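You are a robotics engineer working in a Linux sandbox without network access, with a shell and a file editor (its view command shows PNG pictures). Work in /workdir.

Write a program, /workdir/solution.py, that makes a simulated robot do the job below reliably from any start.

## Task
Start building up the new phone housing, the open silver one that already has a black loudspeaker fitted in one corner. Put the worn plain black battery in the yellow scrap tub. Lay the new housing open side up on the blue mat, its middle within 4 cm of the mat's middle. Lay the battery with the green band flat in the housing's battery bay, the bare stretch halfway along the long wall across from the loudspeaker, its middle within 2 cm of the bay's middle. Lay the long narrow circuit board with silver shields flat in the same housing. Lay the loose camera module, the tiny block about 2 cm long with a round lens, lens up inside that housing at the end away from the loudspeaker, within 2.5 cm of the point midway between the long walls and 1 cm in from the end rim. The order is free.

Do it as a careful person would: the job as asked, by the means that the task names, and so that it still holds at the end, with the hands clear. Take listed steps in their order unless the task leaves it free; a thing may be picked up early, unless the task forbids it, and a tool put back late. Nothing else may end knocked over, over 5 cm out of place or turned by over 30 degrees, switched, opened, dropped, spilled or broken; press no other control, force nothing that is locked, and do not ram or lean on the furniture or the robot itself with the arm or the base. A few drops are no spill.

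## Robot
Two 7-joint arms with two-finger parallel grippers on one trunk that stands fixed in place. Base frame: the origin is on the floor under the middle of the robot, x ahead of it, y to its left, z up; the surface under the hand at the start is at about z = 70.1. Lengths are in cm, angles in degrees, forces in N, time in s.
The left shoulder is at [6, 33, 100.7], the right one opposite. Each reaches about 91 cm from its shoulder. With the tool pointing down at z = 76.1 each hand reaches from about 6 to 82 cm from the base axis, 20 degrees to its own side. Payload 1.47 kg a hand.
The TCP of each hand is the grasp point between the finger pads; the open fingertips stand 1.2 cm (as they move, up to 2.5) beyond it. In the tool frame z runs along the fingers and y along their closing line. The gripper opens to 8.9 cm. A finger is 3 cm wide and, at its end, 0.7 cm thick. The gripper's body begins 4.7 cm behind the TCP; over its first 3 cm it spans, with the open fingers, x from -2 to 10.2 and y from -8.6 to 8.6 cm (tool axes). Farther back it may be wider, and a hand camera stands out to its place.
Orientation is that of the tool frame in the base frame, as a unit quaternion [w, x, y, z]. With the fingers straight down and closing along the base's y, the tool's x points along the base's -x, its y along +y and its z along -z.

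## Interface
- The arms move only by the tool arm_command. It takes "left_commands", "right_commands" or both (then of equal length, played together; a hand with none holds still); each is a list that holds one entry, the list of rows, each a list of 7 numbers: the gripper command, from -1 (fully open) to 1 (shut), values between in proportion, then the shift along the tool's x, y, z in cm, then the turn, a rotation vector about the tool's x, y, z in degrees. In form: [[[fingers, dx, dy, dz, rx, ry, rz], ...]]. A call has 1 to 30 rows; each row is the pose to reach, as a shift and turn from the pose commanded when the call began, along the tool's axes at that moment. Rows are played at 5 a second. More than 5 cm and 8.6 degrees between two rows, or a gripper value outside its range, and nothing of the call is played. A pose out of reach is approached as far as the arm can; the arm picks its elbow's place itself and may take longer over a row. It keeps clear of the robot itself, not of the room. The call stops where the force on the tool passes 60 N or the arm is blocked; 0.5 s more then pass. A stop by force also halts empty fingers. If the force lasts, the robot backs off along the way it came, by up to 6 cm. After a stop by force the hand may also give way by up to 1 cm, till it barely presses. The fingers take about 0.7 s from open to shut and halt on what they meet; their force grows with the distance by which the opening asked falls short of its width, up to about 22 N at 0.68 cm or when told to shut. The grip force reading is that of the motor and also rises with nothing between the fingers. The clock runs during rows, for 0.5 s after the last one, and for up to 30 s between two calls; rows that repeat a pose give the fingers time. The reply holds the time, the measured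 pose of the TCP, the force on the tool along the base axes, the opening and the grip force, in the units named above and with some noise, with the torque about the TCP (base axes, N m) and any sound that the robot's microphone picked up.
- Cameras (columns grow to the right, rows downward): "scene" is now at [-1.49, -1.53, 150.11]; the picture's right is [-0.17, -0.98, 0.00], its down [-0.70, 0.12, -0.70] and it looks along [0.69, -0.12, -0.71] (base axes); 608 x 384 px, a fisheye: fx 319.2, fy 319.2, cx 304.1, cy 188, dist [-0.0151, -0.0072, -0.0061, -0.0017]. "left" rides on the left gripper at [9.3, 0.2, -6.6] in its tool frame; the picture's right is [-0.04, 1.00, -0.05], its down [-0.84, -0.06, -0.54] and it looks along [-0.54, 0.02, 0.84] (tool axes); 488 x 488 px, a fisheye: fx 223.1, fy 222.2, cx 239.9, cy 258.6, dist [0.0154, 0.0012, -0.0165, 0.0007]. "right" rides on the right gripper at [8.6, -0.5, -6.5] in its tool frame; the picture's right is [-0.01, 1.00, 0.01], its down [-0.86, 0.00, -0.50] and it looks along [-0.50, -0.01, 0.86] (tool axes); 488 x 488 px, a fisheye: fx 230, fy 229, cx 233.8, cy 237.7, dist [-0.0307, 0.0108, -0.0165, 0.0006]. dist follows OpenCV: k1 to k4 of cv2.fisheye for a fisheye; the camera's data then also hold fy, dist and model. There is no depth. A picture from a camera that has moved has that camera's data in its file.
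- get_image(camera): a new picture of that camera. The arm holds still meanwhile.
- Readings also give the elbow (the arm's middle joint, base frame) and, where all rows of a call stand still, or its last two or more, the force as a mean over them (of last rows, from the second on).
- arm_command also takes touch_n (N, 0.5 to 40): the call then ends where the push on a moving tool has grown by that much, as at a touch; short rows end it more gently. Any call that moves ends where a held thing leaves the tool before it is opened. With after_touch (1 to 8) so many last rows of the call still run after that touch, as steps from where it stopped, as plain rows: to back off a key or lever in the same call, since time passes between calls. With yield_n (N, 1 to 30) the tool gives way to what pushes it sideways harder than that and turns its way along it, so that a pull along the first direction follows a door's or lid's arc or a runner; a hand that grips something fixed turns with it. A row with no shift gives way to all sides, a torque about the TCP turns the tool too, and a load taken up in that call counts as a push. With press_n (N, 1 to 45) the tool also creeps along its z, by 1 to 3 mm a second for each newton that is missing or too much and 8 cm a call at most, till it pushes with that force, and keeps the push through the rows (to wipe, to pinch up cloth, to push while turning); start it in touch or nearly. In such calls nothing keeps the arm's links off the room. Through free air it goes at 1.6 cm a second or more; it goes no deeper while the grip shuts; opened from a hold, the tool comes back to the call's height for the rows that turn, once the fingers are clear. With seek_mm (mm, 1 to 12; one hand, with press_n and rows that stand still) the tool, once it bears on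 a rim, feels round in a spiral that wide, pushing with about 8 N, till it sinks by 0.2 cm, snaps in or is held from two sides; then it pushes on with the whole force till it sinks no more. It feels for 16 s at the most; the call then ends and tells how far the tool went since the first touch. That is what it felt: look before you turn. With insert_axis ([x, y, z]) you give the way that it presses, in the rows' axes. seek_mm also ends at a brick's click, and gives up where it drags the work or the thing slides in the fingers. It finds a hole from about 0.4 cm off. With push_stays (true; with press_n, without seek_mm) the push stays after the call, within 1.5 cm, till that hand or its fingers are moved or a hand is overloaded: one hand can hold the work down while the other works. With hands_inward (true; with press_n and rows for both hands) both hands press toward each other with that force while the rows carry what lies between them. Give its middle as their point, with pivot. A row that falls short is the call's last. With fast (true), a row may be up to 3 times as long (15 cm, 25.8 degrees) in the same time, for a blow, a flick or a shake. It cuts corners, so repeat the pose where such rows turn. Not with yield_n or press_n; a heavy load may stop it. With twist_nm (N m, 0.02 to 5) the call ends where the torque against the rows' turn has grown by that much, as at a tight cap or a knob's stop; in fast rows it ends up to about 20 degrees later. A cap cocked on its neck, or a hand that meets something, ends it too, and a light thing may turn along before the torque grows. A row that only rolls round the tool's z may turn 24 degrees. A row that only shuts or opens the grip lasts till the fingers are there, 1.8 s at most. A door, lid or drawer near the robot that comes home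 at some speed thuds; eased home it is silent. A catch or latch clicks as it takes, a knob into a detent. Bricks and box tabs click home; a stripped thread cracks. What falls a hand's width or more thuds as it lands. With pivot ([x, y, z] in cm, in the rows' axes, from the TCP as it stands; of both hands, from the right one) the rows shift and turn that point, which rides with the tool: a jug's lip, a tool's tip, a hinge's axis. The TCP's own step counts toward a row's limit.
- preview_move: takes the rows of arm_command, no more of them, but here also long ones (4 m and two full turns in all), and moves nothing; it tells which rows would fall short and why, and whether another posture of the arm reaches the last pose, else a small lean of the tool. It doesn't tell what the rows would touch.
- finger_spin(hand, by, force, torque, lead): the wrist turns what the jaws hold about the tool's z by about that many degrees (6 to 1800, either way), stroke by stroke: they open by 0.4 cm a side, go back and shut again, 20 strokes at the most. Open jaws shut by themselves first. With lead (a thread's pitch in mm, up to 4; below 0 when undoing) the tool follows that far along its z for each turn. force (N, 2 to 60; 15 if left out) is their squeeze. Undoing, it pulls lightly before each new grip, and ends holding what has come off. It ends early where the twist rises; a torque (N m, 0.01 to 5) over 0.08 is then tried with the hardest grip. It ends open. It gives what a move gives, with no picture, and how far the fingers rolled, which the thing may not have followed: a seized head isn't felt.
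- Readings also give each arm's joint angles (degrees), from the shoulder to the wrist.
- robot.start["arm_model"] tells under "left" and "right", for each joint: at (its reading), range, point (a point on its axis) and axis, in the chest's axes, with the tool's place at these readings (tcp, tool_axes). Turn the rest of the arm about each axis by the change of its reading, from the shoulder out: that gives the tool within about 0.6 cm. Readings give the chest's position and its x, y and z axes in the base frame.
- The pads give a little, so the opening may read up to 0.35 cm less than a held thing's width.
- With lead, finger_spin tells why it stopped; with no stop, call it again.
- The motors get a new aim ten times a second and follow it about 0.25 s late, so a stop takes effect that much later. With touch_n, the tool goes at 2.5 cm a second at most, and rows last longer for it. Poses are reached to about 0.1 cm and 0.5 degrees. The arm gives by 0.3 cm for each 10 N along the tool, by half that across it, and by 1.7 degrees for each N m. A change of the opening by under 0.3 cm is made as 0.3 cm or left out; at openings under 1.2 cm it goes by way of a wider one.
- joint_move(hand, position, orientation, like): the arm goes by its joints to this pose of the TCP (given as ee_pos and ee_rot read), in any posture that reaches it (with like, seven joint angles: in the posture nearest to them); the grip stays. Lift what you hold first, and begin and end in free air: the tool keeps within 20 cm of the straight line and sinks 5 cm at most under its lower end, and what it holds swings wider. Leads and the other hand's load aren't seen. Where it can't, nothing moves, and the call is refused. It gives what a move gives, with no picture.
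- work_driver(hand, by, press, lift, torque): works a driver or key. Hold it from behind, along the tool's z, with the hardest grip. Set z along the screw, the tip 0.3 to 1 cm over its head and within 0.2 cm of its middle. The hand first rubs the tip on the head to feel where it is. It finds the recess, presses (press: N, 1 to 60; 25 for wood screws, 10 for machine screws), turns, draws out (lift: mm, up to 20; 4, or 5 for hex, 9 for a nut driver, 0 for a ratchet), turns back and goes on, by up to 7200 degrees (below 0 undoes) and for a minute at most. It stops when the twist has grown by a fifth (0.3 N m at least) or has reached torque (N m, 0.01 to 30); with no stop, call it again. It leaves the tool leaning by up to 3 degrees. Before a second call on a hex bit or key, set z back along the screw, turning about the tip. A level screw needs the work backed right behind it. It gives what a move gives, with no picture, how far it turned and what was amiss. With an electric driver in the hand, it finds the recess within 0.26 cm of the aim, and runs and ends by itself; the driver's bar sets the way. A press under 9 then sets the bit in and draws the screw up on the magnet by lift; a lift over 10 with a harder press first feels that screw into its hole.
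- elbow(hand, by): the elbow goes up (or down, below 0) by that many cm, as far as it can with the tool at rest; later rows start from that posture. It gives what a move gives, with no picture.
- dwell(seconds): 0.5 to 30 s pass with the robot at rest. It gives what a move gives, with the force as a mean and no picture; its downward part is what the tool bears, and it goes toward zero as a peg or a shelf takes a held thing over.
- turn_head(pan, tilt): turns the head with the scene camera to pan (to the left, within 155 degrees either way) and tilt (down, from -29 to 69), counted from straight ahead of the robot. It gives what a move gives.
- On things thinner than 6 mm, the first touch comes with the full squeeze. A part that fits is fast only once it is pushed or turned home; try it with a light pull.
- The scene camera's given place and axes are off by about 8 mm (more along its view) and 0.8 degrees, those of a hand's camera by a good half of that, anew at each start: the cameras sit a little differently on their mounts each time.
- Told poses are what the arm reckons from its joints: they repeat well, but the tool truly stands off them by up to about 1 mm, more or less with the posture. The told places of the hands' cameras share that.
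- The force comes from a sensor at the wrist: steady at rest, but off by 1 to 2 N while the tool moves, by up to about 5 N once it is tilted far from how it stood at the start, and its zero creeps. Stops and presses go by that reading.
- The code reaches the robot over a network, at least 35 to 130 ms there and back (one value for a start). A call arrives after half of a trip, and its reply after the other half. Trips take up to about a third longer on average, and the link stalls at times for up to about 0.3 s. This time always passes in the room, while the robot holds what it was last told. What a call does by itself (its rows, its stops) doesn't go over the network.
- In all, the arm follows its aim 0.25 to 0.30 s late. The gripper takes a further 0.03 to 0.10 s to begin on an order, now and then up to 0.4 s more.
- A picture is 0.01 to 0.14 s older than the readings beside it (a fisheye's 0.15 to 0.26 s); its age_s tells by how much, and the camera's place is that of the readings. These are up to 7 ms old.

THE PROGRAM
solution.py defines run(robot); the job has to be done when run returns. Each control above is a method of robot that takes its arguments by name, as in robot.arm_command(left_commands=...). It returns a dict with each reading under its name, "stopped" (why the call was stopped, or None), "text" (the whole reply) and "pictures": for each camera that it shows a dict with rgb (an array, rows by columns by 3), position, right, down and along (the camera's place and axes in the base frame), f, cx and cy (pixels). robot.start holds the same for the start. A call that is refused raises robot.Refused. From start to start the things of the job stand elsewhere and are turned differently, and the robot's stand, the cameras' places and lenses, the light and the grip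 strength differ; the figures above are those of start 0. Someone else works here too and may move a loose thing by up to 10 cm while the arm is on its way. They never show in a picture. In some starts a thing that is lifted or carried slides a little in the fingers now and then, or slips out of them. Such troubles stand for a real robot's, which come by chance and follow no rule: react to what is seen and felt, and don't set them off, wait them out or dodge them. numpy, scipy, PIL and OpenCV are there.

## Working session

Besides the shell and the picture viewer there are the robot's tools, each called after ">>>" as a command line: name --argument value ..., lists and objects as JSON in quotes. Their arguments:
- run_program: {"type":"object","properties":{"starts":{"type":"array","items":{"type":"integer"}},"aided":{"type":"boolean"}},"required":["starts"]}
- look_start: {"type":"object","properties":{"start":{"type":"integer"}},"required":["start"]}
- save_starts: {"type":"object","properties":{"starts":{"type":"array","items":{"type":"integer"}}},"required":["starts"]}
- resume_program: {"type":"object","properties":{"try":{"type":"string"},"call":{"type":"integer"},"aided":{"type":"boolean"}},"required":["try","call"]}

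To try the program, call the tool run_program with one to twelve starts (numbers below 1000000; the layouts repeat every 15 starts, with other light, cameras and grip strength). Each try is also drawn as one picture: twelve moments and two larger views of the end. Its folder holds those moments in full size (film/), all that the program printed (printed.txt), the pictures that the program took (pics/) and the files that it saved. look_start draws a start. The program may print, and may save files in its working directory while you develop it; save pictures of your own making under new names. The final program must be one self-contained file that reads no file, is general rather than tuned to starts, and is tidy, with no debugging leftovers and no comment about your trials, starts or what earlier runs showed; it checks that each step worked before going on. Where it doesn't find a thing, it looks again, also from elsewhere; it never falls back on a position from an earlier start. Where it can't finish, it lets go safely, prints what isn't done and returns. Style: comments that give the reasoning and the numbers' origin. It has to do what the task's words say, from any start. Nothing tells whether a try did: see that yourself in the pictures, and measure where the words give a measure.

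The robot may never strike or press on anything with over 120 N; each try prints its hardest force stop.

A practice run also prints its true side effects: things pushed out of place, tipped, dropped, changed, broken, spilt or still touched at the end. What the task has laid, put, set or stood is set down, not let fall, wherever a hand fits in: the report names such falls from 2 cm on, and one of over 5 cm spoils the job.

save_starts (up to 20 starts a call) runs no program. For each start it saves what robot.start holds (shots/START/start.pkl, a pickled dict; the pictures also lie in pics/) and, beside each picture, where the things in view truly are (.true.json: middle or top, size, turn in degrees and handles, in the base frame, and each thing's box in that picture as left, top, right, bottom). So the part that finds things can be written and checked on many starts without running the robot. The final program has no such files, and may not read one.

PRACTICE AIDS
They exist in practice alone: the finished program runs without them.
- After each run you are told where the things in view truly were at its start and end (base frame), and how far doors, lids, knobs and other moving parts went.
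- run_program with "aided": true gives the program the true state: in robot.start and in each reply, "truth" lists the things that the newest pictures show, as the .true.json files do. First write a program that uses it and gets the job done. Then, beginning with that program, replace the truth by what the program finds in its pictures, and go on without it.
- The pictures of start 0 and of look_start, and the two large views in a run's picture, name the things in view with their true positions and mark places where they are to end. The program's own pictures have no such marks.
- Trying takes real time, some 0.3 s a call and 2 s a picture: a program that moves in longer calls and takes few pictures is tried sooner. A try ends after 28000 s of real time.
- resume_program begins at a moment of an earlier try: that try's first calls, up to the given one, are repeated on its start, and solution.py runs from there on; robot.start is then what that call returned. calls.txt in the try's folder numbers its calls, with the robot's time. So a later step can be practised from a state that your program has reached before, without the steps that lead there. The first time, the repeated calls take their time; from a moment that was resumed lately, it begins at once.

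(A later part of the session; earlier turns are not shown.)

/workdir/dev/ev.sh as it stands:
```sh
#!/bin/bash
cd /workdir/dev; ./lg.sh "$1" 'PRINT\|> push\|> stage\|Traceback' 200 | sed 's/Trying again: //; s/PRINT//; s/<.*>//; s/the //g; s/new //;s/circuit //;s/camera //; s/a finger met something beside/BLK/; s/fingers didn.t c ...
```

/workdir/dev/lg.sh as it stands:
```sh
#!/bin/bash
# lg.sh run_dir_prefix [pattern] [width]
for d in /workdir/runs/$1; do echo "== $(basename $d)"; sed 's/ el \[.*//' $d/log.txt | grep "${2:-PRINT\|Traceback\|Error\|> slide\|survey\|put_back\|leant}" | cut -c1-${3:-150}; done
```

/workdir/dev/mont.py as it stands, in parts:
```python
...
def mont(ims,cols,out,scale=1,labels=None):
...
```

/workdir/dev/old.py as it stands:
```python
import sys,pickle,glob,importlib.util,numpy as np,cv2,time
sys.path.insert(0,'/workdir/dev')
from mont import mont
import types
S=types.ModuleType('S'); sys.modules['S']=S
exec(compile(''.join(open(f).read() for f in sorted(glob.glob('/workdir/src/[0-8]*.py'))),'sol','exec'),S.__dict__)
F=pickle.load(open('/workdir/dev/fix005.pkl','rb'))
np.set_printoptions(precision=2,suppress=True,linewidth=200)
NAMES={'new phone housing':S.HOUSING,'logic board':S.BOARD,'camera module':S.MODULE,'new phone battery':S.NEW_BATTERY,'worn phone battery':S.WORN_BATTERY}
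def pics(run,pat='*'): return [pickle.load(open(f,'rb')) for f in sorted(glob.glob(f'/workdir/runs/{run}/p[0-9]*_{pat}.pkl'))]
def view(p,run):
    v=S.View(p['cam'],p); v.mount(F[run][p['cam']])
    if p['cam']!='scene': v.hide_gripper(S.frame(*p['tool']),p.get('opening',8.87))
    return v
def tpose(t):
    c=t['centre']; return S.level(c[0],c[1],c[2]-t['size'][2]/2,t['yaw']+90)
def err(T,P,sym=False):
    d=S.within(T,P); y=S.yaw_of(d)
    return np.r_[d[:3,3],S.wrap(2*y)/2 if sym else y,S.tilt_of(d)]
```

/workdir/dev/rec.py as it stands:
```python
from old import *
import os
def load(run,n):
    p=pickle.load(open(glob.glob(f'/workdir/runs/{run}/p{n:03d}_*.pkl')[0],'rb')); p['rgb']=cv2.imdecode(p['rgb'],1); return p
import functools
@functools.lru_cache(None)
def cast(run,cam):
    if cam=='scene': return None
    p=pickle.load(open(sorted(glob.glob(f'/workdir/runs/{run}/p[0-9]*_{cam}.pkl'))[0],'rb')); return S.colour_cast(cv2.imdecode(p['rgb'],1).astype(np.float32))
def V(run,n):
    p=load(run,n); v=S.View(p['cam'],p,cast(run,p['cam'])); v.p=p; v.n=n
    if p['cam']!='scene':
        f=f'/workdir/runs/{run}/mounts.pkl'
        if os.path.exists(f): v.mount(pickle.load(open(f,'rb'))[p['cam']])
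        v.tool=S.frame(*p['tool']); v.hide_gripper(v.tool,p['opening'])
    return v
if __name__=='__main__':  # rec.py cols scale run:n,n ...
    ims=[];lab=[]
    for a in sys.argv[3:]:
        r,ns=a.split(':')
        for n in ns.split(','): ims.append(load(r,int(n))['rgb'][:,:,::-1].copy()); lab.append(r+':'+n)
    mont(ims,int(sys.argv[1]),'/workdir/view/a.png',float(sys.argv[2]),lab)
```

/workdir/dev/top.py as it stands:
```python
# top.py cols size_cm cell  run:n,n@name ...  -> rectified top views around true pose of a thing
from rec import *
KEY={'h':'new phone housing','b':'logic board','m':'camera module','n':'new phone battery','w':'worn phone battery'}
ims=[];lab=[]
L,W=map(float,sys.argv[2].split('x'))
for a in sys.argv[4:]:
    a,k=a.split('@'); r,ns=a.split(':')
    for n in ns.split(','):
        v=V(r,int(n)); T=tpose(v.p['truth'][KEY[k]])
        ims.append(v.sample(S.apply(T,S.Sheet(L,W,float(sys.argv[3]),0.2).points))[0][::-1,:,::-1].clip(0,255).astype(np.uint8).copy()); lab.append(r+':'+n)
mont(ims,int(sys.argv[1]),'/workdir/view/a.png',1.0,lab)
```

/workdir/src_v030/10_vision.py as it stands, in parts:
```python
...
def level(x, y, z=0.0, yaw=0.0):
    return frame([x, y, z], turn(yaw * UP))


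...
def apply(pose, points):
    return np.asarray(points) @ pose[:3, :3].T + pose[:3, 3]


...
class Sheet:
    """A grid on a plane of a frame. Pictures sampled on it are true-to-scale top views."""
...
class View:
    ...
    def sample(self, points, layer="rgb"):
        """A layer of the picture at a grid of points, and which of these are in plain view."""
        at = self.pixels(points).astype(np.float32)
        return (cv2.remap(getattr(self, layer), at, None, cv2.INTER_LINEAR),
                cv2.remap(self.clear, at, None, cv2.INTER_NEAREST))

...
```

>>> run_program --starts '[244,245,246,247,248,249,250]' --aided true

```text
start 244: the program ran to its end; ended at 1528 s after 946 calls; force stops 0; side effects: logic board doesn't lie flat; picture: runs/033_start244/film.png
truly, at the start (base frame, cm): worn phone battery middle [50.9, -8.4, 71.2], turned 65.0 degrees; scrap tub top [68.8, -34.9, 71.1], turned 79.0 degrees; new phone housing middle [45.9, 21.5, 74.2], turned -87.0 degrees; blue silicone mat middle [49.6, 4.0, 71.0], turned -98.0 degrees; new phone battery middle [73.9, -11.7, 70.9], turned -103.0 degrees; new housing battery bay top [45.2, 22.7, 74.0], turned -87.0 degrees; logic board middle [72.1, 0.3, 70.9], turned -138.0 degrees; camera module middle [62.8, 11.2, 71.3], turned -82.0 degrees; new housing bracket seat top [52.6, 22.2, 74.0], turned -87.0 degrees; brass screwdriver with a blue ring middle [45.3, -14.0, 71.7], turned -84.0 degrees; cracked loudspeaker middle [40.7, 18.9, 74.1], turned -87.0 degrees; new charging board middle [38.8, 22.1, 74.1], turned -87.0 degrees; tool case lid middle [47.0, 20.8, 73.7], turned to -0.0 degrees (shut 0.0, open 178.0); cable bracket middle [59.5, -10.3, 71.1], turned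 -85.0 degrees; blue ringed driver swivel cap middle [39.1, -14.7, 71.7], turned to 0.0 degrees (shut 0.0, open 360.0); tweezer leg middle [37.2, -16.0, 71.6], turned to -0.0 degrees (shut 0.0, open 3.0)
truly, at the end (base frame, cm): worn phone battery middle [68.7, -35.0, 71.3], turned 79.0 degrees; scrap tub top [68.8, -34.9, 71.1], turned 79.0 degrees; new phone housing middle [49.3, 3.9, 71.4], turned -172.0 degrees; blue silicone mat middle [49.6, 4.0, 71.0], turned -98.0 degrees; new phone battery middle [50.4, 4.9, 71.3], turned 7.0 degrees; new housing battery bay top [50.5, 4.6, 71.1], turned -172.0 degrees; logic board middle [48.3, 1.5, 71.4], turned -172.0 degrees; camera module middle [47.2, -1.2, 71.4], turned -82.0 degrees; new housing bracket seat top [50.6, -2.8, 71.1], turned -172.0 degrees; ribbed driver swivel cap middle [43.4, 21.5, 71.9], turned to 0.0 degrees (shut 0.0, open 360.0); tool case lid middle [47.1, 20.8, 73.7], turned to -0.0 degrees (shut 0.0, open 178.0); teal driver swivel cap middle [42.9, 20.2, 71.8], turned to -0.0 degrees (shut 0.0, open 360.0); faceted driver swivel cap middle [41.7, 18.7, 71.8], turned to -0.0 degrees (shut 0.0, open 360.0); ribbed silver screwdriver middle [49.5, 22.8, 71.9], turned -77.0 degrees; tweezer leg middle [37.2, -16.0, 71.6], turned to -0.0 degrees (shut 0.0, open 3.0); clear tool case middle [47.1, 20.8, 72.1], turned -88.0 degrees
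truly, parts that move: tool case lid turns from 0 (shut) to 178 (open) degrees: -0 at the start, -0 to -0 on the way, -0 at the end; blue ringed driver swivel cap turns from 0 (shut) to 360 (open) degrees: 0 at the start, 0 to 0 on the way, 0 at the end; tweezer leg turns from 0 (shut) to 3 (open) degrees: -0 at the start, -0 to -0 on the way, -0 at the end; faceted driver swivel cap turns from 0 (shut) to 360 (open) degrees: 0 at the start, 0 to 0 on the way, -0 at the end; black ringed driver swivel cap turns from 0 (shut) to 360 (open) degrees: -0 at the start, -0 to -0 on the way, -0 at the end; extractor rotor turns from 0 (shut) to 360 (open) degrees: -0 at the start, -0 to -0 on the way, -0 at the end; clear drawer slides from -42 (shut) to 130 (open) mm: 0 at the start, 0 to 0 on the way, 0 at the end; teal driver swivel cap turns from 0 (shut) to 360 (open) degrees: -0 at the start, -0 to -0 on the way, -0 at the end
Not done: laying the camera module in the housing (the camera module isn't to be found)

start 245: the program ran to its end; ended at 1528 s after 1194 calls; force stops 0; side effects: none; picture: runs/033_start245/film.png
truly, at the start (base frame, cm): worn phone battery middle [54.0, -6.8, 71.7], turned -91.0 degrees; scrap tub top [65.2, -37.7, 71.7], turned -100.0 degrees; new phone housing middle [45.5, 22.1, 74.7], turned -83.0 degrees; blue silicone mat middle [51.4, 5.5, 71.5], turned -95.0 degrees; new phone battery middle [76.8, -0.7, 71.4], turned -78.0 degrees; new housing battery bay top [44.7, 23.3, 74.5], turned -83.0 degrees; logic board middle [80.6, 5.0, 71.4], turned 74.0 degrees; camera module middle [64.3, 13.3, 71.8], turned 77.0 degrees; new housing bracket seat top [52.2, 23.4, 74.5], turned -83.0 degrees; brass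 screwdriver with a blue ring middle [48.1, -12.7, 72.2], turned -81.0 degrees; blue ringed driver swivel cap middle [42.0, -13.7, 72.2], turned to 0.0 degrees (shut 0.0, open 360.0); tweezer leg middle [40.1, -15.1, 72.1], turned to -0.0 degrees (shut 0.0, open 3.0); curved tweezers middle [41.0, -15.2, 71.8], turned -28.0 degrees; tool case lid middle [46.7, 21.5, 74.2], turned to -0.0 degrees (shut 0.0, open 178.0); new charging board middle [38.4, 22.2, 74.6], turned -83.0 degrees; cracked loudspeaker middle [40.5, 19.1, 74.6], turned -83.0 degrees
truly, at the end (base frame, cm): 
truly, parts that move: blue ringed driver swivel cap turns from 0 (shut) to 360 (open) degrees: 0 at the start, 0 to 0 on the way, 0 at the end; tweezer leg turns from 0 (shut) to 3 (open) degrees: -0 at the start, -0 to -0 on the way, -0 at the end; tool case lid turns from 0 (shut) to 178 (open) degrees: -0 at the start, -0 to -0 on the way, -0 at the end; faceted driver swivel cap turns from 0 (shut) to 360 (open) degrees: 0 at the start, 0 to 0 on the way, 0 at the end; black ringed driver swivel cap turns from 0 (shut) to 360 (open) degrees: -0 at the start, -0 to -0 on the way, -0 at the end
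Not done: laying the circuit board in the housing (the circuit board wouldn't come to lie right)

start 246: the program ran to its end; ended at 883 s after 582 calls; force stops 0; side effects: none; picture: runs/033_start246/film.png
truly, at the start (base frame, cm): worn phone battery middle [47.2, -12.7, 70.2], turned 91.0 degrees; scrap tub top [56.2, -38.3, 70.2], turned 60.0 degrees; new phone housing middle [42.2, 17.6, 73.2], turned -87.0 degrees; blue silicone mat middle [46.0, 0.0, 70.0], turned -99.0 degrees; new phone battery middle [68.3, -13.9, 69.9], turned -110.0 degrees; new housing battery bay top [41.6, 18.9, 73.0], turned -87.0 degrees; logic board middle [70.4, -3.2, 69.9], turned -119.0 degrees; camera module middle [59.4, 5.7, 70.3], turned -81.0 degrees; new housing bracket seat top [49.0, 18.4, 73.0], turned -87.0 degrees; yellow scrap tub middle [56.2, -38.3, 72.2], turned 60.0 degrees; tool case lid middle [43.4, 16.9, 72.7], turned to -0.0 degrees (shut 0.0, open 178.0); cracked loudspeaker middle [37.1, 15.0, 73.1], turned -87.0 degrees; cable bracket middle [55.5, -14.7, 70.1], turned -87.0 degrees; new charging board middle [35.2, 18.3, 73.1], turned -87.0 degrees; brass screwdriver with a blue ring middle [41.2, -17.9, 70.7], turned -85.0 degrees; faceted silver screwdriver middle [44.2, 15.7, 70.8], turned -82.0 degrees
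truly, at the end (base frame, cm): worn phone battery middle [56.1, -38.4, 70.4], turned 61.0 degrees; scrap tub top [56.0, -38.5, 70.2], turned 60.0 degrees; new phone housing middle [45.9, -0.2, 70.4], turned -175.0 degrees; blue silicone mat middle [46.0, 0.0, 70.0], turned -99.0 degrees; new phone battery middle [47.0, 0.9, 70.3], turned 5.0 degrees; new housing battery bay top [47.2, 0.6, 70.1], turned -175.0 degrees; logic board middle [44.5, -2.5, 70.4], turned -174.0 degrees; camera module middle [46.2, -5.2, 70.4], turned -84.0 degrees; new housing bracket seat top [47.0, -6.9, 70.1], turned -175.0 degrees; tweezer leg middle [33.0, -19.6, 70.6], turned to -0.0 degrees (shut 0.0, open 3.0); curved tweezers middle [33.9, -19.8, 70.3], turned -33.0 degrees; tool case lid middle [43.4, 16.8, 72.7], turned to -0.0 degrees (shut 0.0, open 178.0); ribbed driver swivel cap middle [39.8, 17.5, 70.9], turned to 0.0 degrees (shut 0.0, open 360.0); brass screwdriver with a blue ring middle [41.2, -17.9, 70.7], turned -85.0 degrees; teal driver swivel cap middle [39.3, 16.2, 70.8], turned to -0.0 degrees (shut 0.0, open 360.0); ribbed silver screwdriver middle [45.9, 18.9, 70.9], turned -78.0 degrees
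truly, parts that move: tool case lid turns from 0 (shut) to 178 (open) degrees: -0 at the start, -0 to -0 on the way, -0 at the end; blue ringed driver swivel cap turns from 0 (shut) to 360 (open) degrees: 0 at the start, 0 to 0 on the way, 0 at the end; tweezer leg turns from 0 (shut) to 3 (open) degrees: -0 at the start, -0 to -0 on the way, -0 at the end; teal driver swivel cap turns from 0 (shut) to 360 (open) degrees: -0 at the start, -0 to -0 on the way, -0 at the end; black ringed driver swivel cap turns from 0 (shut) to 360 (open) degrees: -0 at the start, -0 to -0 on the way, -0 at the end; faceted driver swivel cap turns from 0 (shut) to 360 (open) degrees: 0 at the start, 0 to 0 on the way, 0 at the end; clear drawer slides from -42 (shut) to 130 (open) mm: 0 at the start, 0 to 0 on the way, 0 at the end; ribbed driver swivel cap turns from 0 (shut) to 360 (open) degrees: 0 at the start, 0 to 0 on the way, 0 at the end
Done: all five parts were seen in their places.

start 247: the program ran to its end; ended at 746 s after 511 calls; force stops 0; side effects: none; picture: runs/033_start247/film.png
truly, at the start (base frame, cm): worn phone battery middle [55.0, 0.7, 70.8], turned 83.0 degrees; scrap tub top [78.2, -28.6, 70.7], turned 9.0 degrees; new phone housing middle [46.3, 28.8, 73.8], turned -77.0 degrees; blue silicone mat middle [52.2, 12.8, 70.6], turned -89.0 degrees; new phone battery middle [78.9, 4.2, 70.5], turned -93.0 degrees; new housing battery bay top [45.4, 29.9, 73.5], turned -77.0 degrees; logic board middle [77.9, 15.3, 70.5], turned 128.0 degrees; new housing bracket seat top [52.8, 30.6, 73.6], turned -77.0 degrees; tool case lid middle [47.5, 28.3, 73.2], turned to -0.0 degrees (shut 0.0, open 178.0); clear tool case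 middle [47.5, 28.4, 71.7], turned -79.0 degrees; faceted silver screwdriver middle [48.5, 27.2, 71.4], turned -73.0 degrees; small red and white brush middle [51.6, 25.2, 71.2], turned 102.0 degrees; cracked loudspeaker middle [41.6, 25.3, 73.7], turned -77.0 degrees; new charging board middle [39.2, 28.2, 73.7], turned -77.0 degrees; new loudspeaker middle [63.8, 28.1, 70.8], turned 1.0 degrees; pale green cable tie middle [45.3, 39.7, 67.6], turned 139.0 degrees
truly, at the end (base frame, cm): worn phone battery middle [79.1, -29.8, 70.9], turned 11.0 degrees; scrap tub top [78.9, -29.9, 70.7], turned 12.0 degrees; new phone housing middle [51.9, 12.6, 70.9], turned -165.0 degrees; blue silicone mat middle [52.2, 12.8, 70.6], turned -89.0 degrees; new phone battery middle [52.9, 13.9, 70.9], turned -165.0 degrees; new housing battery bay top [53.0, 13.6, 70.7], turned -165.0 degrees; logic board middle [51.1, 10.2, 71.0], turned -165.0 degrees; camera module middle [53.2, 7.8, 71.0], turned -75.0 degrees; new housing bracket seat top [54.1, 6.2, 70.7], turned -165.0 degrees; tool case lid middle [47.7, 28.0, 73.2], turned to -0.0 degrees (shut 0.0, open 178.0); ribbed driver swivel cap middle [44.0, 28.1, 71.4], turned to 0.0 degrees (shut 0.0, open 360.0); teal driver swivel cap middle [43.8, 26.8, 71.4], turned to -0.0 degrees (shut 0.0, open 360.0); faceted driver swivel cap middle [42.8, 25.1, 71.4], turned to 0.0 degrees (shut 0.0, open 360.0); ribbed silver screwdriver middle [49.8, 30.5, 71.5], turned -68.0 degrees; clear tool case middle [47.7, 28.1, 71.7], turned -79.0 degrees; teal screwdriver middle [49.6, 29.0, 71.4], turned -69.0 degrees
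truly, parts that move: tool case lid turns from 0 (shut) to 178 (open) degrees: -0 at the start, -0 to -0 on the way, -0 at the end; tweezer leg turns from 0 (shut) to 3 (open) degrees: -0 at the start, -0 to -0 on the way, -0 at the end; blue ringed driver swivel cap turns from 0 (shut) to 360 (open) degrees: 0 at the start, 0 to 0 on the way, 0 at the end; black ringed driver swivel cap turns from 0 (shut) to 360 (open) degrees: -0 at the start, -0 to -0 on the way, -0 at the end; clear drawer slides from -42 (shut) to 130 (open) mm: 0 at the start, 0 to 0 on the way, 0 at the end; extractor rotor turns from 0 (shut) to 360 (open) degrees: -0 at the start, -0 to -0 on the way, -0 at the end; faceted driver swivel cap turns from 0 (shut) to 360 (open) degrees: 0 at the start, 0 to 0 on the way, 0 at the end; teal driver swivel cap turns from 0 (shut) to 360 (open) degrees: -0 at the start, -0 to -0 on the way, -0 at the end
Done: all five parts were seen in their places.

start 248: the program ran to its end; ended at 1122 s after 834 calls; force stops 0; side effects: none; picture: runs/033_start248/film.png
truly, at the start (base frame, cm): worn phone battery middle [44.2, 1.9, 71.4], turned 91.0 degrees; scrap tub top [63.8, -28.8, 71.4], turned -44.0 degrees; new phone housing middle [36.8, 30.1, 74.3], turned -84.0 degrees; blue silicone mat middle [41.4, 14.4, 71.2], turned -90.0 degrees; new phone battery middle [85.7, -7.3, 71.1], turned -63.0 degrees; new housing battery bay top [36.1, 31.3, 74.0], turned -84.0 degrees; logic board middle [64.1, -1.9, 71.1], turned 54.0 degrees; camera module middle [53.4, 22.7, 71.5], turned 114.0 degrees; new housing bracket seat top [43.5, 31.2, 74.0], turned -84.0 degrees; new loudspeaker middle [53.1, 29.7, 71.4],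 turned 1.0 degrees; tool case lid middle [38.0, 29.5, 73.8], turned to -0.0 degrees (shut 0.0, open 178.0); bamboo probe stick middle [41.5, 26.6, 71.6], turned 96.0 degrees; brass screwdriver with a blue ring middle [39.7, -4.0, 71.9], turned -76.0 degrees; small red and white brush middle [41.7, 25.9, 71.8], turned 95.0 degrees; blue opening pick middle [66.2, 32.4, 71.0], turned -67.0 degrees; clear tool case middle [37.9, 29.6, 72.2], turned -86.0 degrees
truly, at the end (base frame, cm): worn phone battery middle [65.4, -30.2, 71.5], turned 138.0 degrees; scrap tub top [65.4, -30.1, 71.4], turned -43.0 degrees; new phone housing middle [41.2, 13.9, 71.6], turned -165.0 degrees; blue silicone mat middle [41.4, 14.4, 71.2], turned -90.0 degrees; new phone battery middle [42.2, 15.2, 71.5], turned 15.0 degrees; new housing battery bay top [42.3, 14.8, 71.3], turned -165.0 degrees; logic board middle [40.4, 11.4, 71.6], turned -165.0 degrees; camera module middle [42.4, 9.0, 71.6], turned 106.0 degrees; new housing bracket seat top [43.4, 7.5, 71.3], turned -165.0 degrees; tool case lid middle [37.9, 29.5, 73.8], turned to -0.0 degrees (shut 0.0, open 178.0); ribbed driver swivel cap middle [34.2, 30.0, 71.9], turned to -0.1 degrees (shut 0.0, open 360.0); teal driver swivel cap middle [33.8, 28.6, 71.9], turned to -0.1 degrees (shut 0.0, open 360.0); ribbed silver screwdriver middle [40.3, 31.6, 71.9], turned -75.0 degrees; teal screwdriver middle [39.9, 30.2, 71.9], turned -75.0 degrees; faceted driver swivel cap middle [32.7, 27.2, 71.9], turned to 0.0 degrees (shut 0.0, open 360.0); clear tool case middle [37.9, 29.5, 72.2], turned -86.0 degrees
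truly, parts that move: tool case lid turns from 0 (shut) to 178 (open) degrees: -0 at the start, -0 to -0 on the way, -0 at the end; blue ringed driver swivel cap turns from 0 (shut) to 360 (open) degrees: 0 at the start, 0 to 0 on the way, -0 at the end; tweezer leg turns from 0 (shut) to 3 (open) degrees: -0 at the start, -0 to -0 on the way, -0 at the end; faceted driver swivel cap turns from 0 (shut) to 360 (open) degrees: -0 at the start, -0 to -0 on the way, 0 at the end; black ringed driver swivel cap turns from 0 (shut) to 360 (open) degrees: -0 at the start, -0 to -0 on the way, -0 at the end; extractor rotor turns from 0 (shut) to 360 (open) degrees: -0 at the start, -0 to -0 on the way, -0 at the end; clear drawer slides from -42 (shut) to 130 (open) mm: 0 at the start, 0 to 0 on the way, 0 at the end; spray bottle trigger turns from 0 (shut) to 20 (open) degrees: -0 at the start, -0 to -0 on the way, -0 at the end
Done: all five parts were seen in their places.

start 249: the program ran to its end; ended at 740 s after 522 calls; force stops 0; side effects: none; picture: runs/033_start249/film.png
truly, at the start (base frame, cm): worn phone battery middle [49.9, 6.8, 71.4], turned -116.0 degrees; scrap tub top [66.3, -18.0, 71.4], turned 158.0 degrees; new phone housing middle [40.1, 34.8, 74.4], turned -77.0 degrees; blue silicone mat middle [46.5, 18.9, 71.2], turned -87.0 degrees; new phone battery middle [69.9, 2.7, 71.2], turned -87.0 degrees; new housing battery bay top [39.3, 36.0, 74.2], turned -77.0 degrees; logic board middle [71.6, 9.4, 71.1], turned 103.0 degrees; new housing bracket seat top [46.7, 36.8, 74.2], turned -77.0 degrees; brass screwdriver with a blue ring middle [45.7, 0.4, 72.0], turned -73.0 degrees; tool case lid middle [41.4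, 34.4, 73.9], turned to -0.0 degrees (shut 0.0, open 178.0); blue ringed driver swivel cap middle [39.7, -1.4, 72.0], turned to 0.0 degrees (shut 0.0, open 360.0); tweezer leg middle [38.1, -3.0, 71.8], turned to -0.0 degrees (shut 0.0, open 3.0); curved tweezers middle [39.0, -3.0, 71.5], turned -20.0 degrees; new charging board middle [33.1, 34.3, 74.4], turned -77.0 degrees; clear tool case middle [41.4, 34.5, 72.3], turned -78.0 degrees; cracked loudspeaker middle [35.5, 31.4, 74.3], turned -77.0 degrees
truly, at the end (base frame, cm): worn phone battery middle [67.1, -18.3, 71.6], turned -23.0 degrees; scrap tub top [67.1, -18.4, 71.4], turned 158.0 degrees; new phone housing middle [46.3, 18.7, 71.6], turned -162.0 degrees; blue silicone mat middle [46.5, 18.9, 71.2], turned -87.0 degrees; new phone battery middle [47.1, 20.0, 71.5], turned -162.0 degrees; new housing battery bay top [47.3, 19.7, 71.4], turned -162.0 degrees; logic board middle [45.4, 16.2, 71.6], turned -162.0 degrees; camera module middle [47.7, 13.9, 71.6], turned -72.0 degrees; new housing bracket seat top [48.7, 12.4, 71.4], turned -162.0 degrees; tool case lid middle [41.6, 34.1, 73.9], turned to -0.0 degrees (shut 0.0, open 178.0); ribbed driver swivel cap middle [37.9, 34.2, 72.1], turned to 0.1 degrees (shut 0.0, open 360.0); teal driver swivel cap middle [37.6, 32.8, 72.1], turned to -0.0 degrees (shut 0.0, open 360.0); faceted driver swivel cap middle [36.6, 31.2, 72.0], turned to -0.3 degrees (shut 0.0, open 360.0); clear tool case middle [41.6, 34.2, 72.3], turned -78.0 degrees; ribbed silver screwdriver middle [43.6, 36.6, 72.1], turned -68.0 degrees; teal screwdriver middle [43.4, 35.2, 72.1], turned -68.0 degrees
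truly, parts that move: tool case lid turns from 0 (shut) to 178 (open) degrees: -0 at the start, -0 to -0 on the way, -0 at the end; blue ringed driver swivel cap turns from 0 (shut) to 360 (open) degrees: 0 at the start, 0 to 0 on the way, -0 at the end; tweezer leg turns from 0 (shut) to 3 (open) degrees: -0 at the start, -0 to -0 on the way, -0 at the end; faceted driver swivel cap turns from 0 (shut) to 360 (open) degrees: 0 at the start, -0.3 to 0 on the way, -0.3 at the end; black ringed driver swivel cap turns from 0 (shut) to 360 (open) degrees: -0 at the start, -0.2 to -0 on the way, -0.2 at the end; clear drawer slides from -42 (shut) to 130 (open) mm: 0 at the start, 0 to 0 on the way, 0 at the end; teal driver swivel cap turns from 0 (shut) to 360 (open) degrees: -0 at the start, -0 to -0 on the way, -0 at the end; ribbed driver swivel cap turns from 0 (shut) to 360 (open) degrees: 0.1 at the start, 0.1 to 0.1 on the way, 0.1 at the end
Done: all five parts were seen in their places.

start 250: the program ran to its end; ended at 1486 s after 1110 calls; force stops 0; side effects: none; picture: runs/033_start250/film.png
truly, at the start (base frame, cm): worn phone battery middle [55.2, -8.8, 71.3], turned -93.0 degrees; scrap tub top [73.7, -31.9, 71.3], turned 69.0 degrees; new phone housing middle [49.8, 21.8, 74.3], turned -89.0 degrees; blue silicone mat middle [53.3, 3.6, 71.1], turned -97.0 degrees; new phone battery middle [76.8, -6.9, 71.1], turned -82.0 degrees; new housing battery bay top [49.1, 23.1, 74.1], turned -89.0 degrees; logic board middle [76.2, 0.5, 71.0], turned -133.0 degrees; camera module middle [66.1, 10.4, 71.4], turned 99.0 degrees; new housing bracket seat top [56.5, 22.3, 74.1], turned -89.0 degrees; brass screwdriver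 with a blue ring middle [49.3, -14.4, 71.8], turned -83.0 degrees; blue ringed driver swivel cap middle [43.1, -15.2, 71.8], turned to 0.0 degrees (shut 0.0, open 360.0); tweezer leg middle [41.2, -16.6, 71.7], turned to -0.0 degrees (shut 0.0, open 3.0); curved tweezers middle [42.1, -16.7, 71.4], turned -30.0 degrees; cable bracket middle [63.5, -10.5, 71.3], turned -84.0 degrees; cracked loudspeaker middle [44.5, 19.4, 74.2], turned -89.0 degrees; new charging board middle [42.7, 22.7, 74.3], turned -89.0 degrees
truly, at the end (base frame, cm): worn phone battery middle [73.9, -31.8, 71.5], turned -111.0 degrees; scrap tub top [73.7, -31.9, 71.3], turned 69.0 degrees; new phone housing middle [51.9, 3.4, 71.5], turned -172.0 degrees; blue silicone mat middle [53.3, 3.6, 71.1], turned -97.0 degrees; new phone battery middle [53.1, 4.4, 71.4], turned 9.0 degrees; new housing battery bay top [53.1, 4.2, 71.2], turned -172.0 degrees; logic board middle [50.8, 0.8, 71.5], turned -171.0 degrees; camera module middle [52.5, -1.5, 71.5], turned 98.0 degrees; new housing bracket seat top [53.3, -3.3, 71.2], turned -172.0 degrees; ribbed driver swivel cap middle [47.3, 21.9, 72.0], turned to 0.0 degrees (shut 0.0, open 360.0); teal driver swivel cap middle [46.8, 20.6, 72.0], turned to 0.0 degrees (shut 0.0, open 360.0); tool case lid middle [50.9, 21.0, 73.8], turned to -0.0 degrees (shut 0.0, open 178.0); faceted driver swivel cap middle [45.5, 19.2, 71.9], turned to 0.0 degrees (shut 0.0, open 360.0); tweezer leg middle [41.2, -16.6, 71.7], turned to -0.0 degrees (shut 0.0, open 3.0); curved tweezers middle [42.1, -16.7, 71.4], turned -30.0 degrees; pale green cable tie middle [49.8, 31.1, 68.1], turned 132.0 degrees
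truly, parts that move: blue ringed driver swivel cap turns from 0 (shut) to 360 (open) degrees: 0 at the start, 0 to 0 on the way, 0 at the end; tweezer leg turns from 0 (shut) to 3 (open) degrees: -0 at the start, -0 to -0 on the way, -0 at the end; black ringed driver swivel cap turns from 0 (shut) to 360 (open) degrees: -0 at the start, -0 to -0 on the way, -0 at the end; tool case lid turns from 0 (shut) to 178 (open) degrees: -0 at the start, -0 to -0 on the way, -0 at the end; faceted driver swivel cap turns from 0 (shut) to 360 (open) degrees: 0 at the start, 0 to 0 on the way, 0 at the end; clear drawer slides from -42 (shut) to 130 (open) mm: 0 at the start, 0 to 0 on the way, 0 at the end; teal driver swivel cap turns from 0 (shut) to 360 (open) degrees: 0 at the start, 0 to 0 on the way, 0 at the end; ribbed driver swivel cap turns from 0 (shut) to 360 (open) degrees: 0 at the start, 0 to 0 on the way, 0 at the end
Done: all five parts were seen in their places.
```

```bash
cd /workdir/dev && ./ev.sh '033*' 1500; python3 tr.py 033_start244 250 700 | cut -c1-300 | uniq
```

```text
033_start244: 92 DROP worn bat 12.79;95 worn bat SLIP;182 DROP hou 16.74;185 hou SLIP;247 module GONE;337 DROP board 4.51;340 board SLIP;350 sl board -90 4.00;424 MISS board alone;448 MISS board alone;472 MISS board alone;482 sl board -90 0.65;547 DROP bat 18.68;550 bat SLIP;946 Not done: laying module in hou (camera module isn't to be found);
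033_start245: 101 worn bat SLIP;161 DROP worn bat 6.23;164 worn bat SLIP;251 DROP hou 6.28;254 hou SLIP;375 board SLIP;426 MISS board alone;480 DROP board 5.79;483 board SLIP;525 board GONE;579 MISS board alone;632 MISS board alone;685 MISS board alone;739 MISS board alone;791 MISS board alone;843 MISS board alone;872 sl board 180 2.00;935 MISS board alone;988 MISS board alone;1040 MISS board alone;1080 DROP bat 1.46;1083 bat SLIP;1194 Not done: laying board in hou (circuit board wouldn't come to lie right);
033_start246: 92 DROP worn bat 14.77;95 worn bat SLIP;132 worn bat SLIP;210 hou SLIP;245 DROP hou 17.28;248 hou SLIP;379 DROP board 3.06;382 board SLIP;453 bat SLIP;514 DROP bat 3.17;517 bat SLIP;582 DONE;
033_start247: 103 DROP worn bat 12.44;106 worn bat SLIP;193 DROP hou 3.58;196 hou SLIP;316 DROP board 12.85;319 board SLIP;416 DROP bat 15.29;419 bat SLIP;511 DONE;
033_start248: 99 DROP worn bat 7.62;102 worn bat SLIP;212 DROP hou 8.81;215 hou SLIP;339 DROP board 13.20;342 board SLIP;394 MISS board alone;497 DROP bat 24.92;500 bat SLIP;548 BLK bat;601 MISS bat alone;653 MISS bat alone;681 sl bat -90 2.00;739 BLK bat;834 DONE;
033_start249: 91 DROP worn bat 10.99;94 worn bat SLIP;203 DROP hou 13.35;206 hou SLIP;326 DROP board 13.60;329 board SLIP;427 DROP bat 6.79;430 bat SLIP;522 DONE;
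033_start250: 92 DROP worn bat 8.01;95 worn bat SLIP;183 DROP hou 4.27;186 hou SLIP;247 module GONE;328 DROP board 1.45;331 board SLIP;385 MISS board alone;438 MISS board alone;490 MISS board alone;519 sl board 90 2.00;586 MISS board alone;639 MISS board alone;691 MISS board alone;744 MISS board alone;797 MISS board alone;850 MISS board alone;956 DROP bat 5.58;959 bat SLIP;1110 DONE;


266 module F <-3.08 12.49 0.14 y103.2> <-3.00 12.46 -0.05 y103.0> 0 modu G(-0.46)  f-0.02 f0.17 f0.75 f-0.02 f0.34 ! left hand out of reach, approached as  
305 module T <5.01 0.03 0.23 y91.1> <5.04 -0.01 0.05 y90.0> 0 
314 board F <6.21 22.17 -0.16 y35.4> <6.44 22.08 -0.30 y35.0> 0 boar G(0.3) [' t10.0>'] f0.01 f-0.09 f0.49 f0.04 o1.80  test drop board 4.51|o1.00  board slipped out of fi|
350 module T <5.06 -0.01 0.21 y91.5> <5.04 -0.01 0.05 y90.0> 0 
350 board F <2.38 3.04 0.57 y-0.2 t7.3> <2.38 2.93 0.40 y0.0> 10 push boar  -90 4.00 f0.56 f0.01 f0.54 f-0.02 f0.48 f0.01 f0.34 f-0.02 f0.50 f-0.04 f0.50 f-0.06 f0.50 f0.00 
377 board F <2.20 -0.18 0.34 y-5.7> <2.18 -0.27 0.10 y-6.0> 1 boar G(0.3)  f-0.10 f-0.21 f0.39 f0.02 
410 board F <2.37 -1.53 0.63 y0.6 t6.6> <2.42 -1.61 0.40 y1.0> 4 boar G(0.3) [' t2.6>'] f0.07 f0.04 f0.62 o2.52  fingers didn't close on|
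434 board F <2.28 -1.20 0.40 y6.1 t8.3> <2.27 -1.19 0.20 y6.0> 10 boar G(-3) [' t8.3>'] f-0.06 f0.01 f0.64 o2.64  fingers didn't close on|
458 board F <2.34 -1.46 0.44 y6.0 t8.7> <2.32 -1.44 0.20 y6.0> 11 boar G(1.7) [' t0.7>'] f0.01 f0.21 f0.83 o2.59  fingers didn't close on|
482 board F <2.26 -0.72 0.37 y-0.9 t8.4> <2.22 -0.72 0.20 y-1.0> 10 push boar  -90 0.65 f0.31 f-0.07 f0.50 f0.02 
519 board T <2.26 -1.39 0.34 y0.4 t9.1> <2.24 -1.32 0.20 y-0.0> 11 
529 battery F <18.48 22.44 -0.23 y69.6> <18.79 22.30 -0.30 y69.0> 0 batt G(0)  f0.05 f0.06 f0.69 o4.20  test drop battery 18.68|o3.40  battery slipped out of |! left hand out of reach, approached as  
581 board T <2.22 -1.30 0.35 y0.7 t7.5> <2.24 -1.32 0.20 y-0.0> 11 
581 battery F <13.96 18.88 -0.24 y96.3> <14.14 18.71 -0.30 y96.0> 0 batt G(0)  f-0.09 f0.07 f0.64 f-0.02 f-0.01 
625 battery T <-0.87 1.25 0.09 y178.8> <-0.84 1.23 0.10 y179.0> 0 
635  worn battery -> <68.71 -34.99 71.12 y169.1>  ERR [-0.01 -0.01 -0.03] yaw 0.1 truetilt 0 ! left hand out of reach, approached as  
```

```bash
cd /workdir/dev && awk '$1==377' ../runs/033_start244/log.txt | grep -i "module" | cut -c1-170 | head -30; grep -n "v[0-9]* v[0-9]* v[0-9]*" ../runs/033_start244/log.txt | awk -F: '{print $2}' | awk '{print $1, $6,$7,$8}' | grep "^3[57]\|^410" | uniq | head -5
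```

```text
377 556.0    fit camera module/o [v75 v76 v77] 3 -> [0.04 <49.74 -1.15 71.14 y18.7 t0.0>] moved 0.25 ERR [1.94 0.08 0.04] yaw 16.7 truetilt 0
377 556.0    fit camera module [v75 v76 v77] 3 -> [0.16 <49.86 -1.15 71.14 y43.2 t0.0>] moved 0.13 ERR [2.07 0.08 0.04] yaw 41.2 truetilt 0
377 556.0    fit camera module/o [v75 v76 v77] 3 -> [0.04 <47.58 -1.03 70.94 y54.1 t0.0>] moved 0.06 ERR [-0.21  0.27 -0.16] yaw 52.1 truetilt 0
377 556.0    fit camera module [v75 v76 v77] 3 -> [0.59 <47.53 -1.03 70.94 y66.7 t0.0>] moved 0.01 ERR [-0.26  0.28 -0.16] yaw 64.7 truetilt 0
377 556.0    fit camera module [v75 v76 v77] 4 -> [0.65 <47.56 -0.94 71.17 y67.0 t0.0>] moved 0.09 ERR [-0.23  0.37  0.07] yaw 65.0 truetilt 0
377 556.0    fit camera module/o [v75 v76 v77] 3 -> [0.38 <53.41 -2.08 72.44 y61.1 t0.0>] moved 0.34 ERR [ 5.58 -0.98  1.34] yaw 59.1 truetilt 0
377 556.0    fit camera module/o [v75 v76 v77] 4 -> [0.50 <53.76 -2.79 71.12 y64.6 t0.0>] moved 0.51 ERR [ 5.9  -1.7   0.02] yaw 62.6 truetilt 0
377 556.0    fit camera module [v75 v76 v77] 3 -> [0.25 <53.37 -2.36 72.44 y61.8 t0.0>] moved 0.08 ERR [ 5.53 -1.25  1.34] yaw 59.8 truetilt 0
377 556.0    fit camera module [v75 v76 v77] 4 -> [0.62 <53.65 -2.84 71.20 y66.0 t0.0>] moved 0.48 ERR [ 5.79 -1.74  0.1 ] yaw 64.0 truetilt 0
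350 [v72 v73 v74]
377 [v75 v76 v77]
410 [v81 v82 v83]
```

```bash
cd /workdir/dev && python3 top.py 2 20x12 0.03 033_start244:72,75,76,81@h; python3 tr.py 033_start245 340 1050 x | grep -v "module\|housing" | cut -c1-260 | uniq; python3 tr.py 033_start250 330 950 | grep -v "module\|housing" | cut -c1-260 | uniq
```

```text
357  board -> <80.53 5.10 71.28 y163.8>  ERR [ 0.09 -0.07  0.03] yaw -0.2 truetilt 0 
357 board F <5.95 28.81 -0.15 y-116.6> <32.75 -21.25 -3.10 y157.0> 0 boar G(0.3) [' t25.0>'] f-0.00 f0.02 f0.64 ! stopped in row 14 (left hand): the hel o0.88  board slipped out of fi|
394  board -> <68.79 4.94 71.57 y-130.3>  ERR [11.34  3.31  0.32] yaw 65.7 truetilt 0 
403 board F <3.97 17.19 0.16 y-50.8> <32.75 -21.25 -3.10 y157.0> 0 boar G(0.3)  f-0.05 f0.21 f0.82 o2.60  fingers didn't close on|
445  board -> <68.96 4.81 71.58 y-130.1>  ERR [11.13  3.39  0.33] yaw 65.9 truetilt 0 
454 board F <4.15 17.35 0.18 y-50.6> <32.75 -21.25 -3.10 y157.0> 0 boar G(-3)  f-0.02 f-0.24 f0.35 o1.81  test drop board 5.79|o0.99  board slipped out of fi|
502  board -> <64.54 4.47 71.90 y-105.3 t8.8>  ERR [15.29  4.94  0.65] yaw -89.3 truetilt 0 
511 board F <3.66 12.93 0.49 y-25.8 t8.8> <32.75 -21.25 -3.10 y157.0> 0 boar G(0.3) [' t4.8>'] f-0.02 o2.56  board is no longer wher|! left hand out of reach, approached as  
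546  board -> <62.36 9.39 71.73 y-124.0>  ERR [18.75  0.81  0.48] yaw 72.0 truetilt 0 
555 board F <-1.56 11.69 0.34 y-44.5> <32.75 -21.25 -3.10 y157.0> 0 boar G(0.3)  f-0.02 f0.01 f0.62 ! stopped in row 2 (right hand): the hel o2.60  fingers didn't close on|! left hand out of reach, approached as  
600  board -> <62.66 9.26 71.73 y-124.0>  ERR [18.42  0.85  0.48] yaw 72.0 truetilt 0 
609 board F <-1.39 11.95 0.33 y-44.5> <32.75 -21.25 -3.10 y157.0> 0 boar G(-3)  f0.01 f0.04 f0.64 o2.56  fingers didn't close on|
651  board -> <62.61 9.25 71.57 y-124.8>  ERR [18.47  0.87  0.32] yaw 71.2 truetilt 0 
660 board F <-1.38 11.88 0.16 y-45.3> <32.75 -21.25 -3.10 y157.0> 0 boar G(1.7)  f-0.04 f0.15 f0.77 ! stopped in row 2 (right hand): the hel o2.56  fingers didn't close on|
705  board -> <63.47 8.83 71.57 y-122.0>  ERR [17.52  1.04  0.32] yaw 74.0 truetilt 0 
714 board F <-0.80 12.66 0.17 y-42.6> <32.75 -21.25 -3.10 y157.0> 0 boar G(0.3)  f-0.03 f0.18 f0.78 o2.60  fingers didn't close on|
759  board -> <63.74 8.72 71.57 y-123.0>  ERR [17.24  1.07  0.32] yaw 73.0 truetilt 0 
768 board F <-0.65 12.89 0.15 y-43.6> <32.75 -21.25 -3.10 y157.0> 0 boar G(-3)  f-0.00 f0.19 f0.82 o2.60  fingers didn't close on|
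810  board -> <63.79 8.64 71.57 y-122.0>  ERR [17.16  1.13  0.32] yaw 74.0 truetilt 0 
819 board F <-0.53 12.93 0.12 y-42.6> <32.75 -21.25 -3.10 y157.0> 0 boar G(1.7)  f-0.00 f0.18 f0.78 ! stopped in row 2 (right hand): the hel o2.56  fingers didn't close on|
863  board -> <63.22 9.02 71.76 y-123.4>  ERR [17.82  0.92  0.51] yaw 72.6 truetilt 0 
872 board F <-1.03 12.45 0.35 y-43.9> <32.75 -21.25 -3.10 y157.0> 0 push boar  180 2.00 f0.58 f-0.04 f0.49 f-0.01 f0.50 f0.08 f0.16 f0.15 
902  board -> <63.80 9.81 71.57 y-122.7>  ERR [17.47  0.    0.32] yaw 73.3 truetilt 0 
911 board F <-1.71 13.16 0.14 y-43.2> <32.75 -21.25 -3.10 y157.0> 0 boar G(0.3)  f-0.08 f0.17 f0.79 o2.60  fingers didn't close on|! left hand out of reach, approached as  
956  board -> <63.68 9.90 71.76 y-123.8>  ERR [17.61 -0.05  0.51] yaw 72.2 truetilt 0 
965 board F <-1.86 13.08 0.35 y-44.2> <32.75 -21.25 -3.10 y157.0> 0 boar G(-3)  f0.03 f0.02 f0.61 o2.65  fingers didn't close on|
1007  board -> <63.70 9.87 71.57 y-124.2>  ERR [17.59 -0.03  0.32] yaw 71.8 truetilt 0 
1016 board F <-1.80 13.07 0.15 y-44.7> <32.75 -21.25 -3.10 y157.0> 0 boar G(1.7)  f-0.10 f0.16 f0.77 ! stopped in row 2 (right hand): the hel o2.56  fingers didn't close on|! left hand out of reach, approached as  
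o0.99  board slipped out of fi|
360 board F <2.65 8.42 0.39 y3.6> <2.60 8.42 0.20 y3.0> 3 boar G(0.3)  ! left hand out of reach, approached as  f0.03 f-0.17 f0.44 o2.64  fingers didn't close on|
414 board F <2.71 7.96 0.40 y0.9 t4.8> <2.74 8.00 0.10 y1.0> 3 boar G(-3) [' t4.8>'] f-0.00 f-0.16 f0.44 o2.59  fingers didn't close on|
467 board F <2.77 8.22 0.38 y-1.3> <2.77 8.19 0.20 y-2.0> 4 boar G(1.7)  f-0.02 f-0.21 f0.43 o2.56  fingers didn't close on|
519 board F <2.75 7.75 0.30 y-1.9 t5.5> <2.71 7.80 0.10 y-2.0> 3 push boar  90 2.00 f0.32 f0.07 f0.39 f0.10 f0.34 f0.07 f0.39 f0.02 
562 board F <2.76 9.10 0.42 y-3.0 t4.9> <2.75 9.08 0.20 y-3.0> 6 boar G(0.3) [' t0.9>'] ! left hand out of reach, approached as  f-0.01 f-0.22 f0.36 o2.59  fingers didn't close on|
615 board F <2.75 8.94 0.28 y-3.7> <2.72 8.88 0.20 y-4.0> 5 boar G(-3)  f0.09 f-0.16 f0.44 o2.59  fingers didn't close on|
668 board F <2.75 8.56 0.35 y-2.3> <2.78 8.57 0.20 y-2.0> 4 boar G(1.7)  f0.04 f-0.19 f0.44 o2.59  fingers didn't close on|
720 board F <2.75 8.03 0.36 y-4.0 t5.5> <2.78 7.96 0.20 y-4.0> 4 boar G(0.3) [' t1.5>'] f-0.05 f-0.18 f0.42 ! stopped in row 2 (left hand): the held o2.56  fingers didn't close on|
773 board F <2.80 7.45 0.26 y-4.2 t5.7> <2.80 7.45 0.10 y-4.0> 3 boar G(-3) [' t5.7>'] f0.02 f-0.09 f0.48 o2.56  fingers didn't close on|
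826 board F <2.93 7.81 0.27 y-6.8 t6.8> <2.95 7.73 0.20 y-7.0> 4 boar G(1.7)  f0.08 f-0.14 f0.47 o2.59  fingers didn't close on|
879 board F <2.92 7.28 0.28 y-7.4> <2.97 7.22 0.10 y-8.0> 5 boar G(0.3)  f-0.04 f-0.18 f0.24 f-0.02 f0.07 
923 board T <2.33 -1.46 0.21 y0.4> <2.28 -1.58 0.20 y0.0> 5 
933 battery F <13.93 21.76 -0.34 y88.9> <14.05 21.57 -0.20 y89.0> 0 batt G(0) [' t15.0>'] f-0.03 f0.07 f0.69 
```

View /workdir/view/a.png

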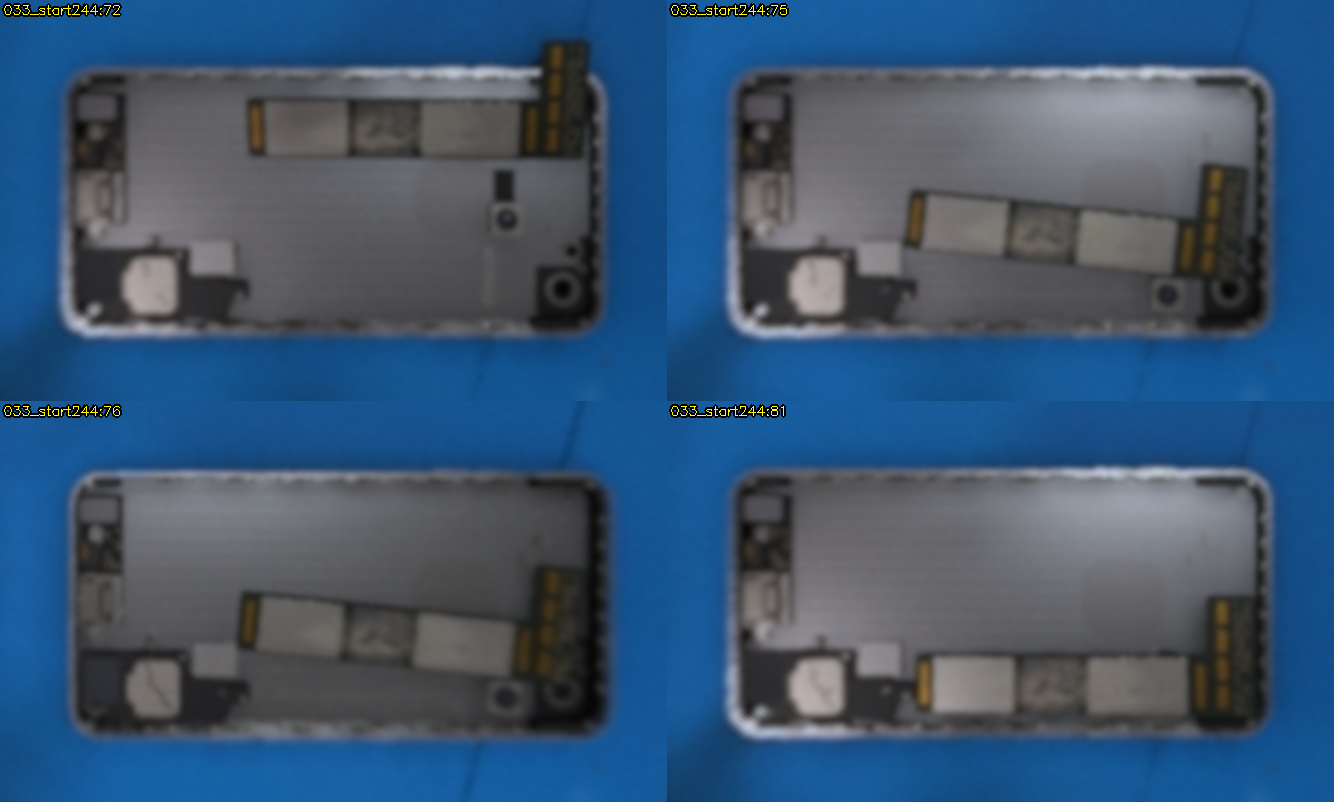

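```bash
cd /workdir/dev && for r in 245 250; do grep "fit circuit board \[v[0-9]*\] 3" ../runs/033_start$r/log.txt | awk '{printf "%s:%s ",$1,$6}'; echo; done; cat > at.py <<'E'
# at.py cols LxW cell run:n@x,y,z,yaw ...
from rec import *
ims=[];lab=[]
L,W=map(float,sys.argv[2].split('x'))
for a in sys.argv[4:]:
    a,k=a.split('@'); r,ns=a.split(':'); T=S.level(*map(float,k.split(',')))
    for n in ns.split(','):
        v=V(r,int(n)); ims.append((v.sample(S.apply(T,S.Sheet(L,W,float(sys.argv[3]),0.1).points))[0][::-1,:,::-1]*1.3).clip(0,255).astype(np.uint8).copy()); lab.append(r+':'+n)
mont(ims,int(sys.argv[1]),'/workdir/view/a.png',1.0,lab)
E
grep "= locate  circuit" ../runs/033_start250/log.txt | cut -c1-130 | head -12
```

```text
361:[v79] 416:[v93] 467:[v106] 525:[v120] 569:[v133] 622:[v146] 674:[v159] 728:[v172] 781:[v185] 833:[v198] 925:[v220] 978:[v233] 1030:[v246] 
314:[v69] 375:[v83] 428:[v96] 481:[v109] 577:[v131] 629:[v144] 682:[v157] 734:[v170] 787:[v183] 840:[v196] 893:[v209] 
310 423.1 = locate  circuit board -> <76.17 0.59 70.98 y-43.1 t0.0> (7.5s) ERR [-0.08  0.05  0.13] yaw -0.1 truetilt 0
350 469.9 = locate  circuit board -> <61.64 2.24 71.51 y-78.5 t0.0> (3.3s) ERR [-0.05 -0.05  0.16] yaw 0.5 truetilt 3
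404 540.5 = locate  circuit board -> <61.17 2.12 71.52 y-81.2 t4.8> (1.9s) ERR [-0.13 -0.11  0.27] yaw -0.2 truetilt 3
457 606.0 = locate  circuit board -> <61.44 2.08 71.52 y-83.5 t0.0> (2.3s) ERR [-0.08 -0.05  0.17] yaw 0.5 truetilt 4
509 670.6 = locate  circuit board -> <60.99 2.04 71.50 y-84.0 t5.5> (2.2s) ERR [-0.05 -0.11  0.25] yaw -0.0 truetilt 3
552 733.0 = locate  circuit board -> <62.61 2.34 71.56 y-84.4 t4.9> (3.1s) ERR [-0.05 -0.09  0.21] yaw -0.4 truetilt 6
605 801.3 = locate  circuit board -> <62.45 2.31 71.51 y-85.0 t0.0> (3.8s) ERR [-0.02 -0.05  0.16] yaw 0.0 truetilt 5
658 870.4 = locate  circuit board -> <62.07 2.29 71.51 y-83.6 t0.0> (3.5s) ERR [-0.1  -0.12  0.16] yaw -0.6 truetilt 4
710 937.2 = locate  circuit board -> <61.56 2.19 71.49 y-85.4 t5.5> (1.9s) ERR [-0.1  -0.03  0.14] yaw -0.4 truetilt 4
763 1001.7 = locate  circuit board -> <60.97 2.06 71.48 y-85.5 t5.7> (2.0s) ERR [-0.07 -0.12  0.23] yaw -0.5 truetilt 3
816 1067.7 = locate  circuit board -> <61.35 1.96 71.48 y-88.2 t6.8> (2.0s) ERR [-0.06 -0.05  0.13] yaw -0.2 truetilt 4
869 1137.1 = locate  circuit board -> <60.81 1.90 71.48 y-88.8 t0.0> (2.1s) ERR [-0.1  -0.09  0.23] yaw 0.2 truetilt 5
```

```bash
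cd /workdir/dev && python3 at.py 3 16x12 0.035 033_start250:77,90,125,164@61.6,2.2,71.3,-82 033_start245:87,127,166,214@64.5,7.5,71.6,-95 033_start248:77@56,10,71.3,-90
```

```text
(no output)
```

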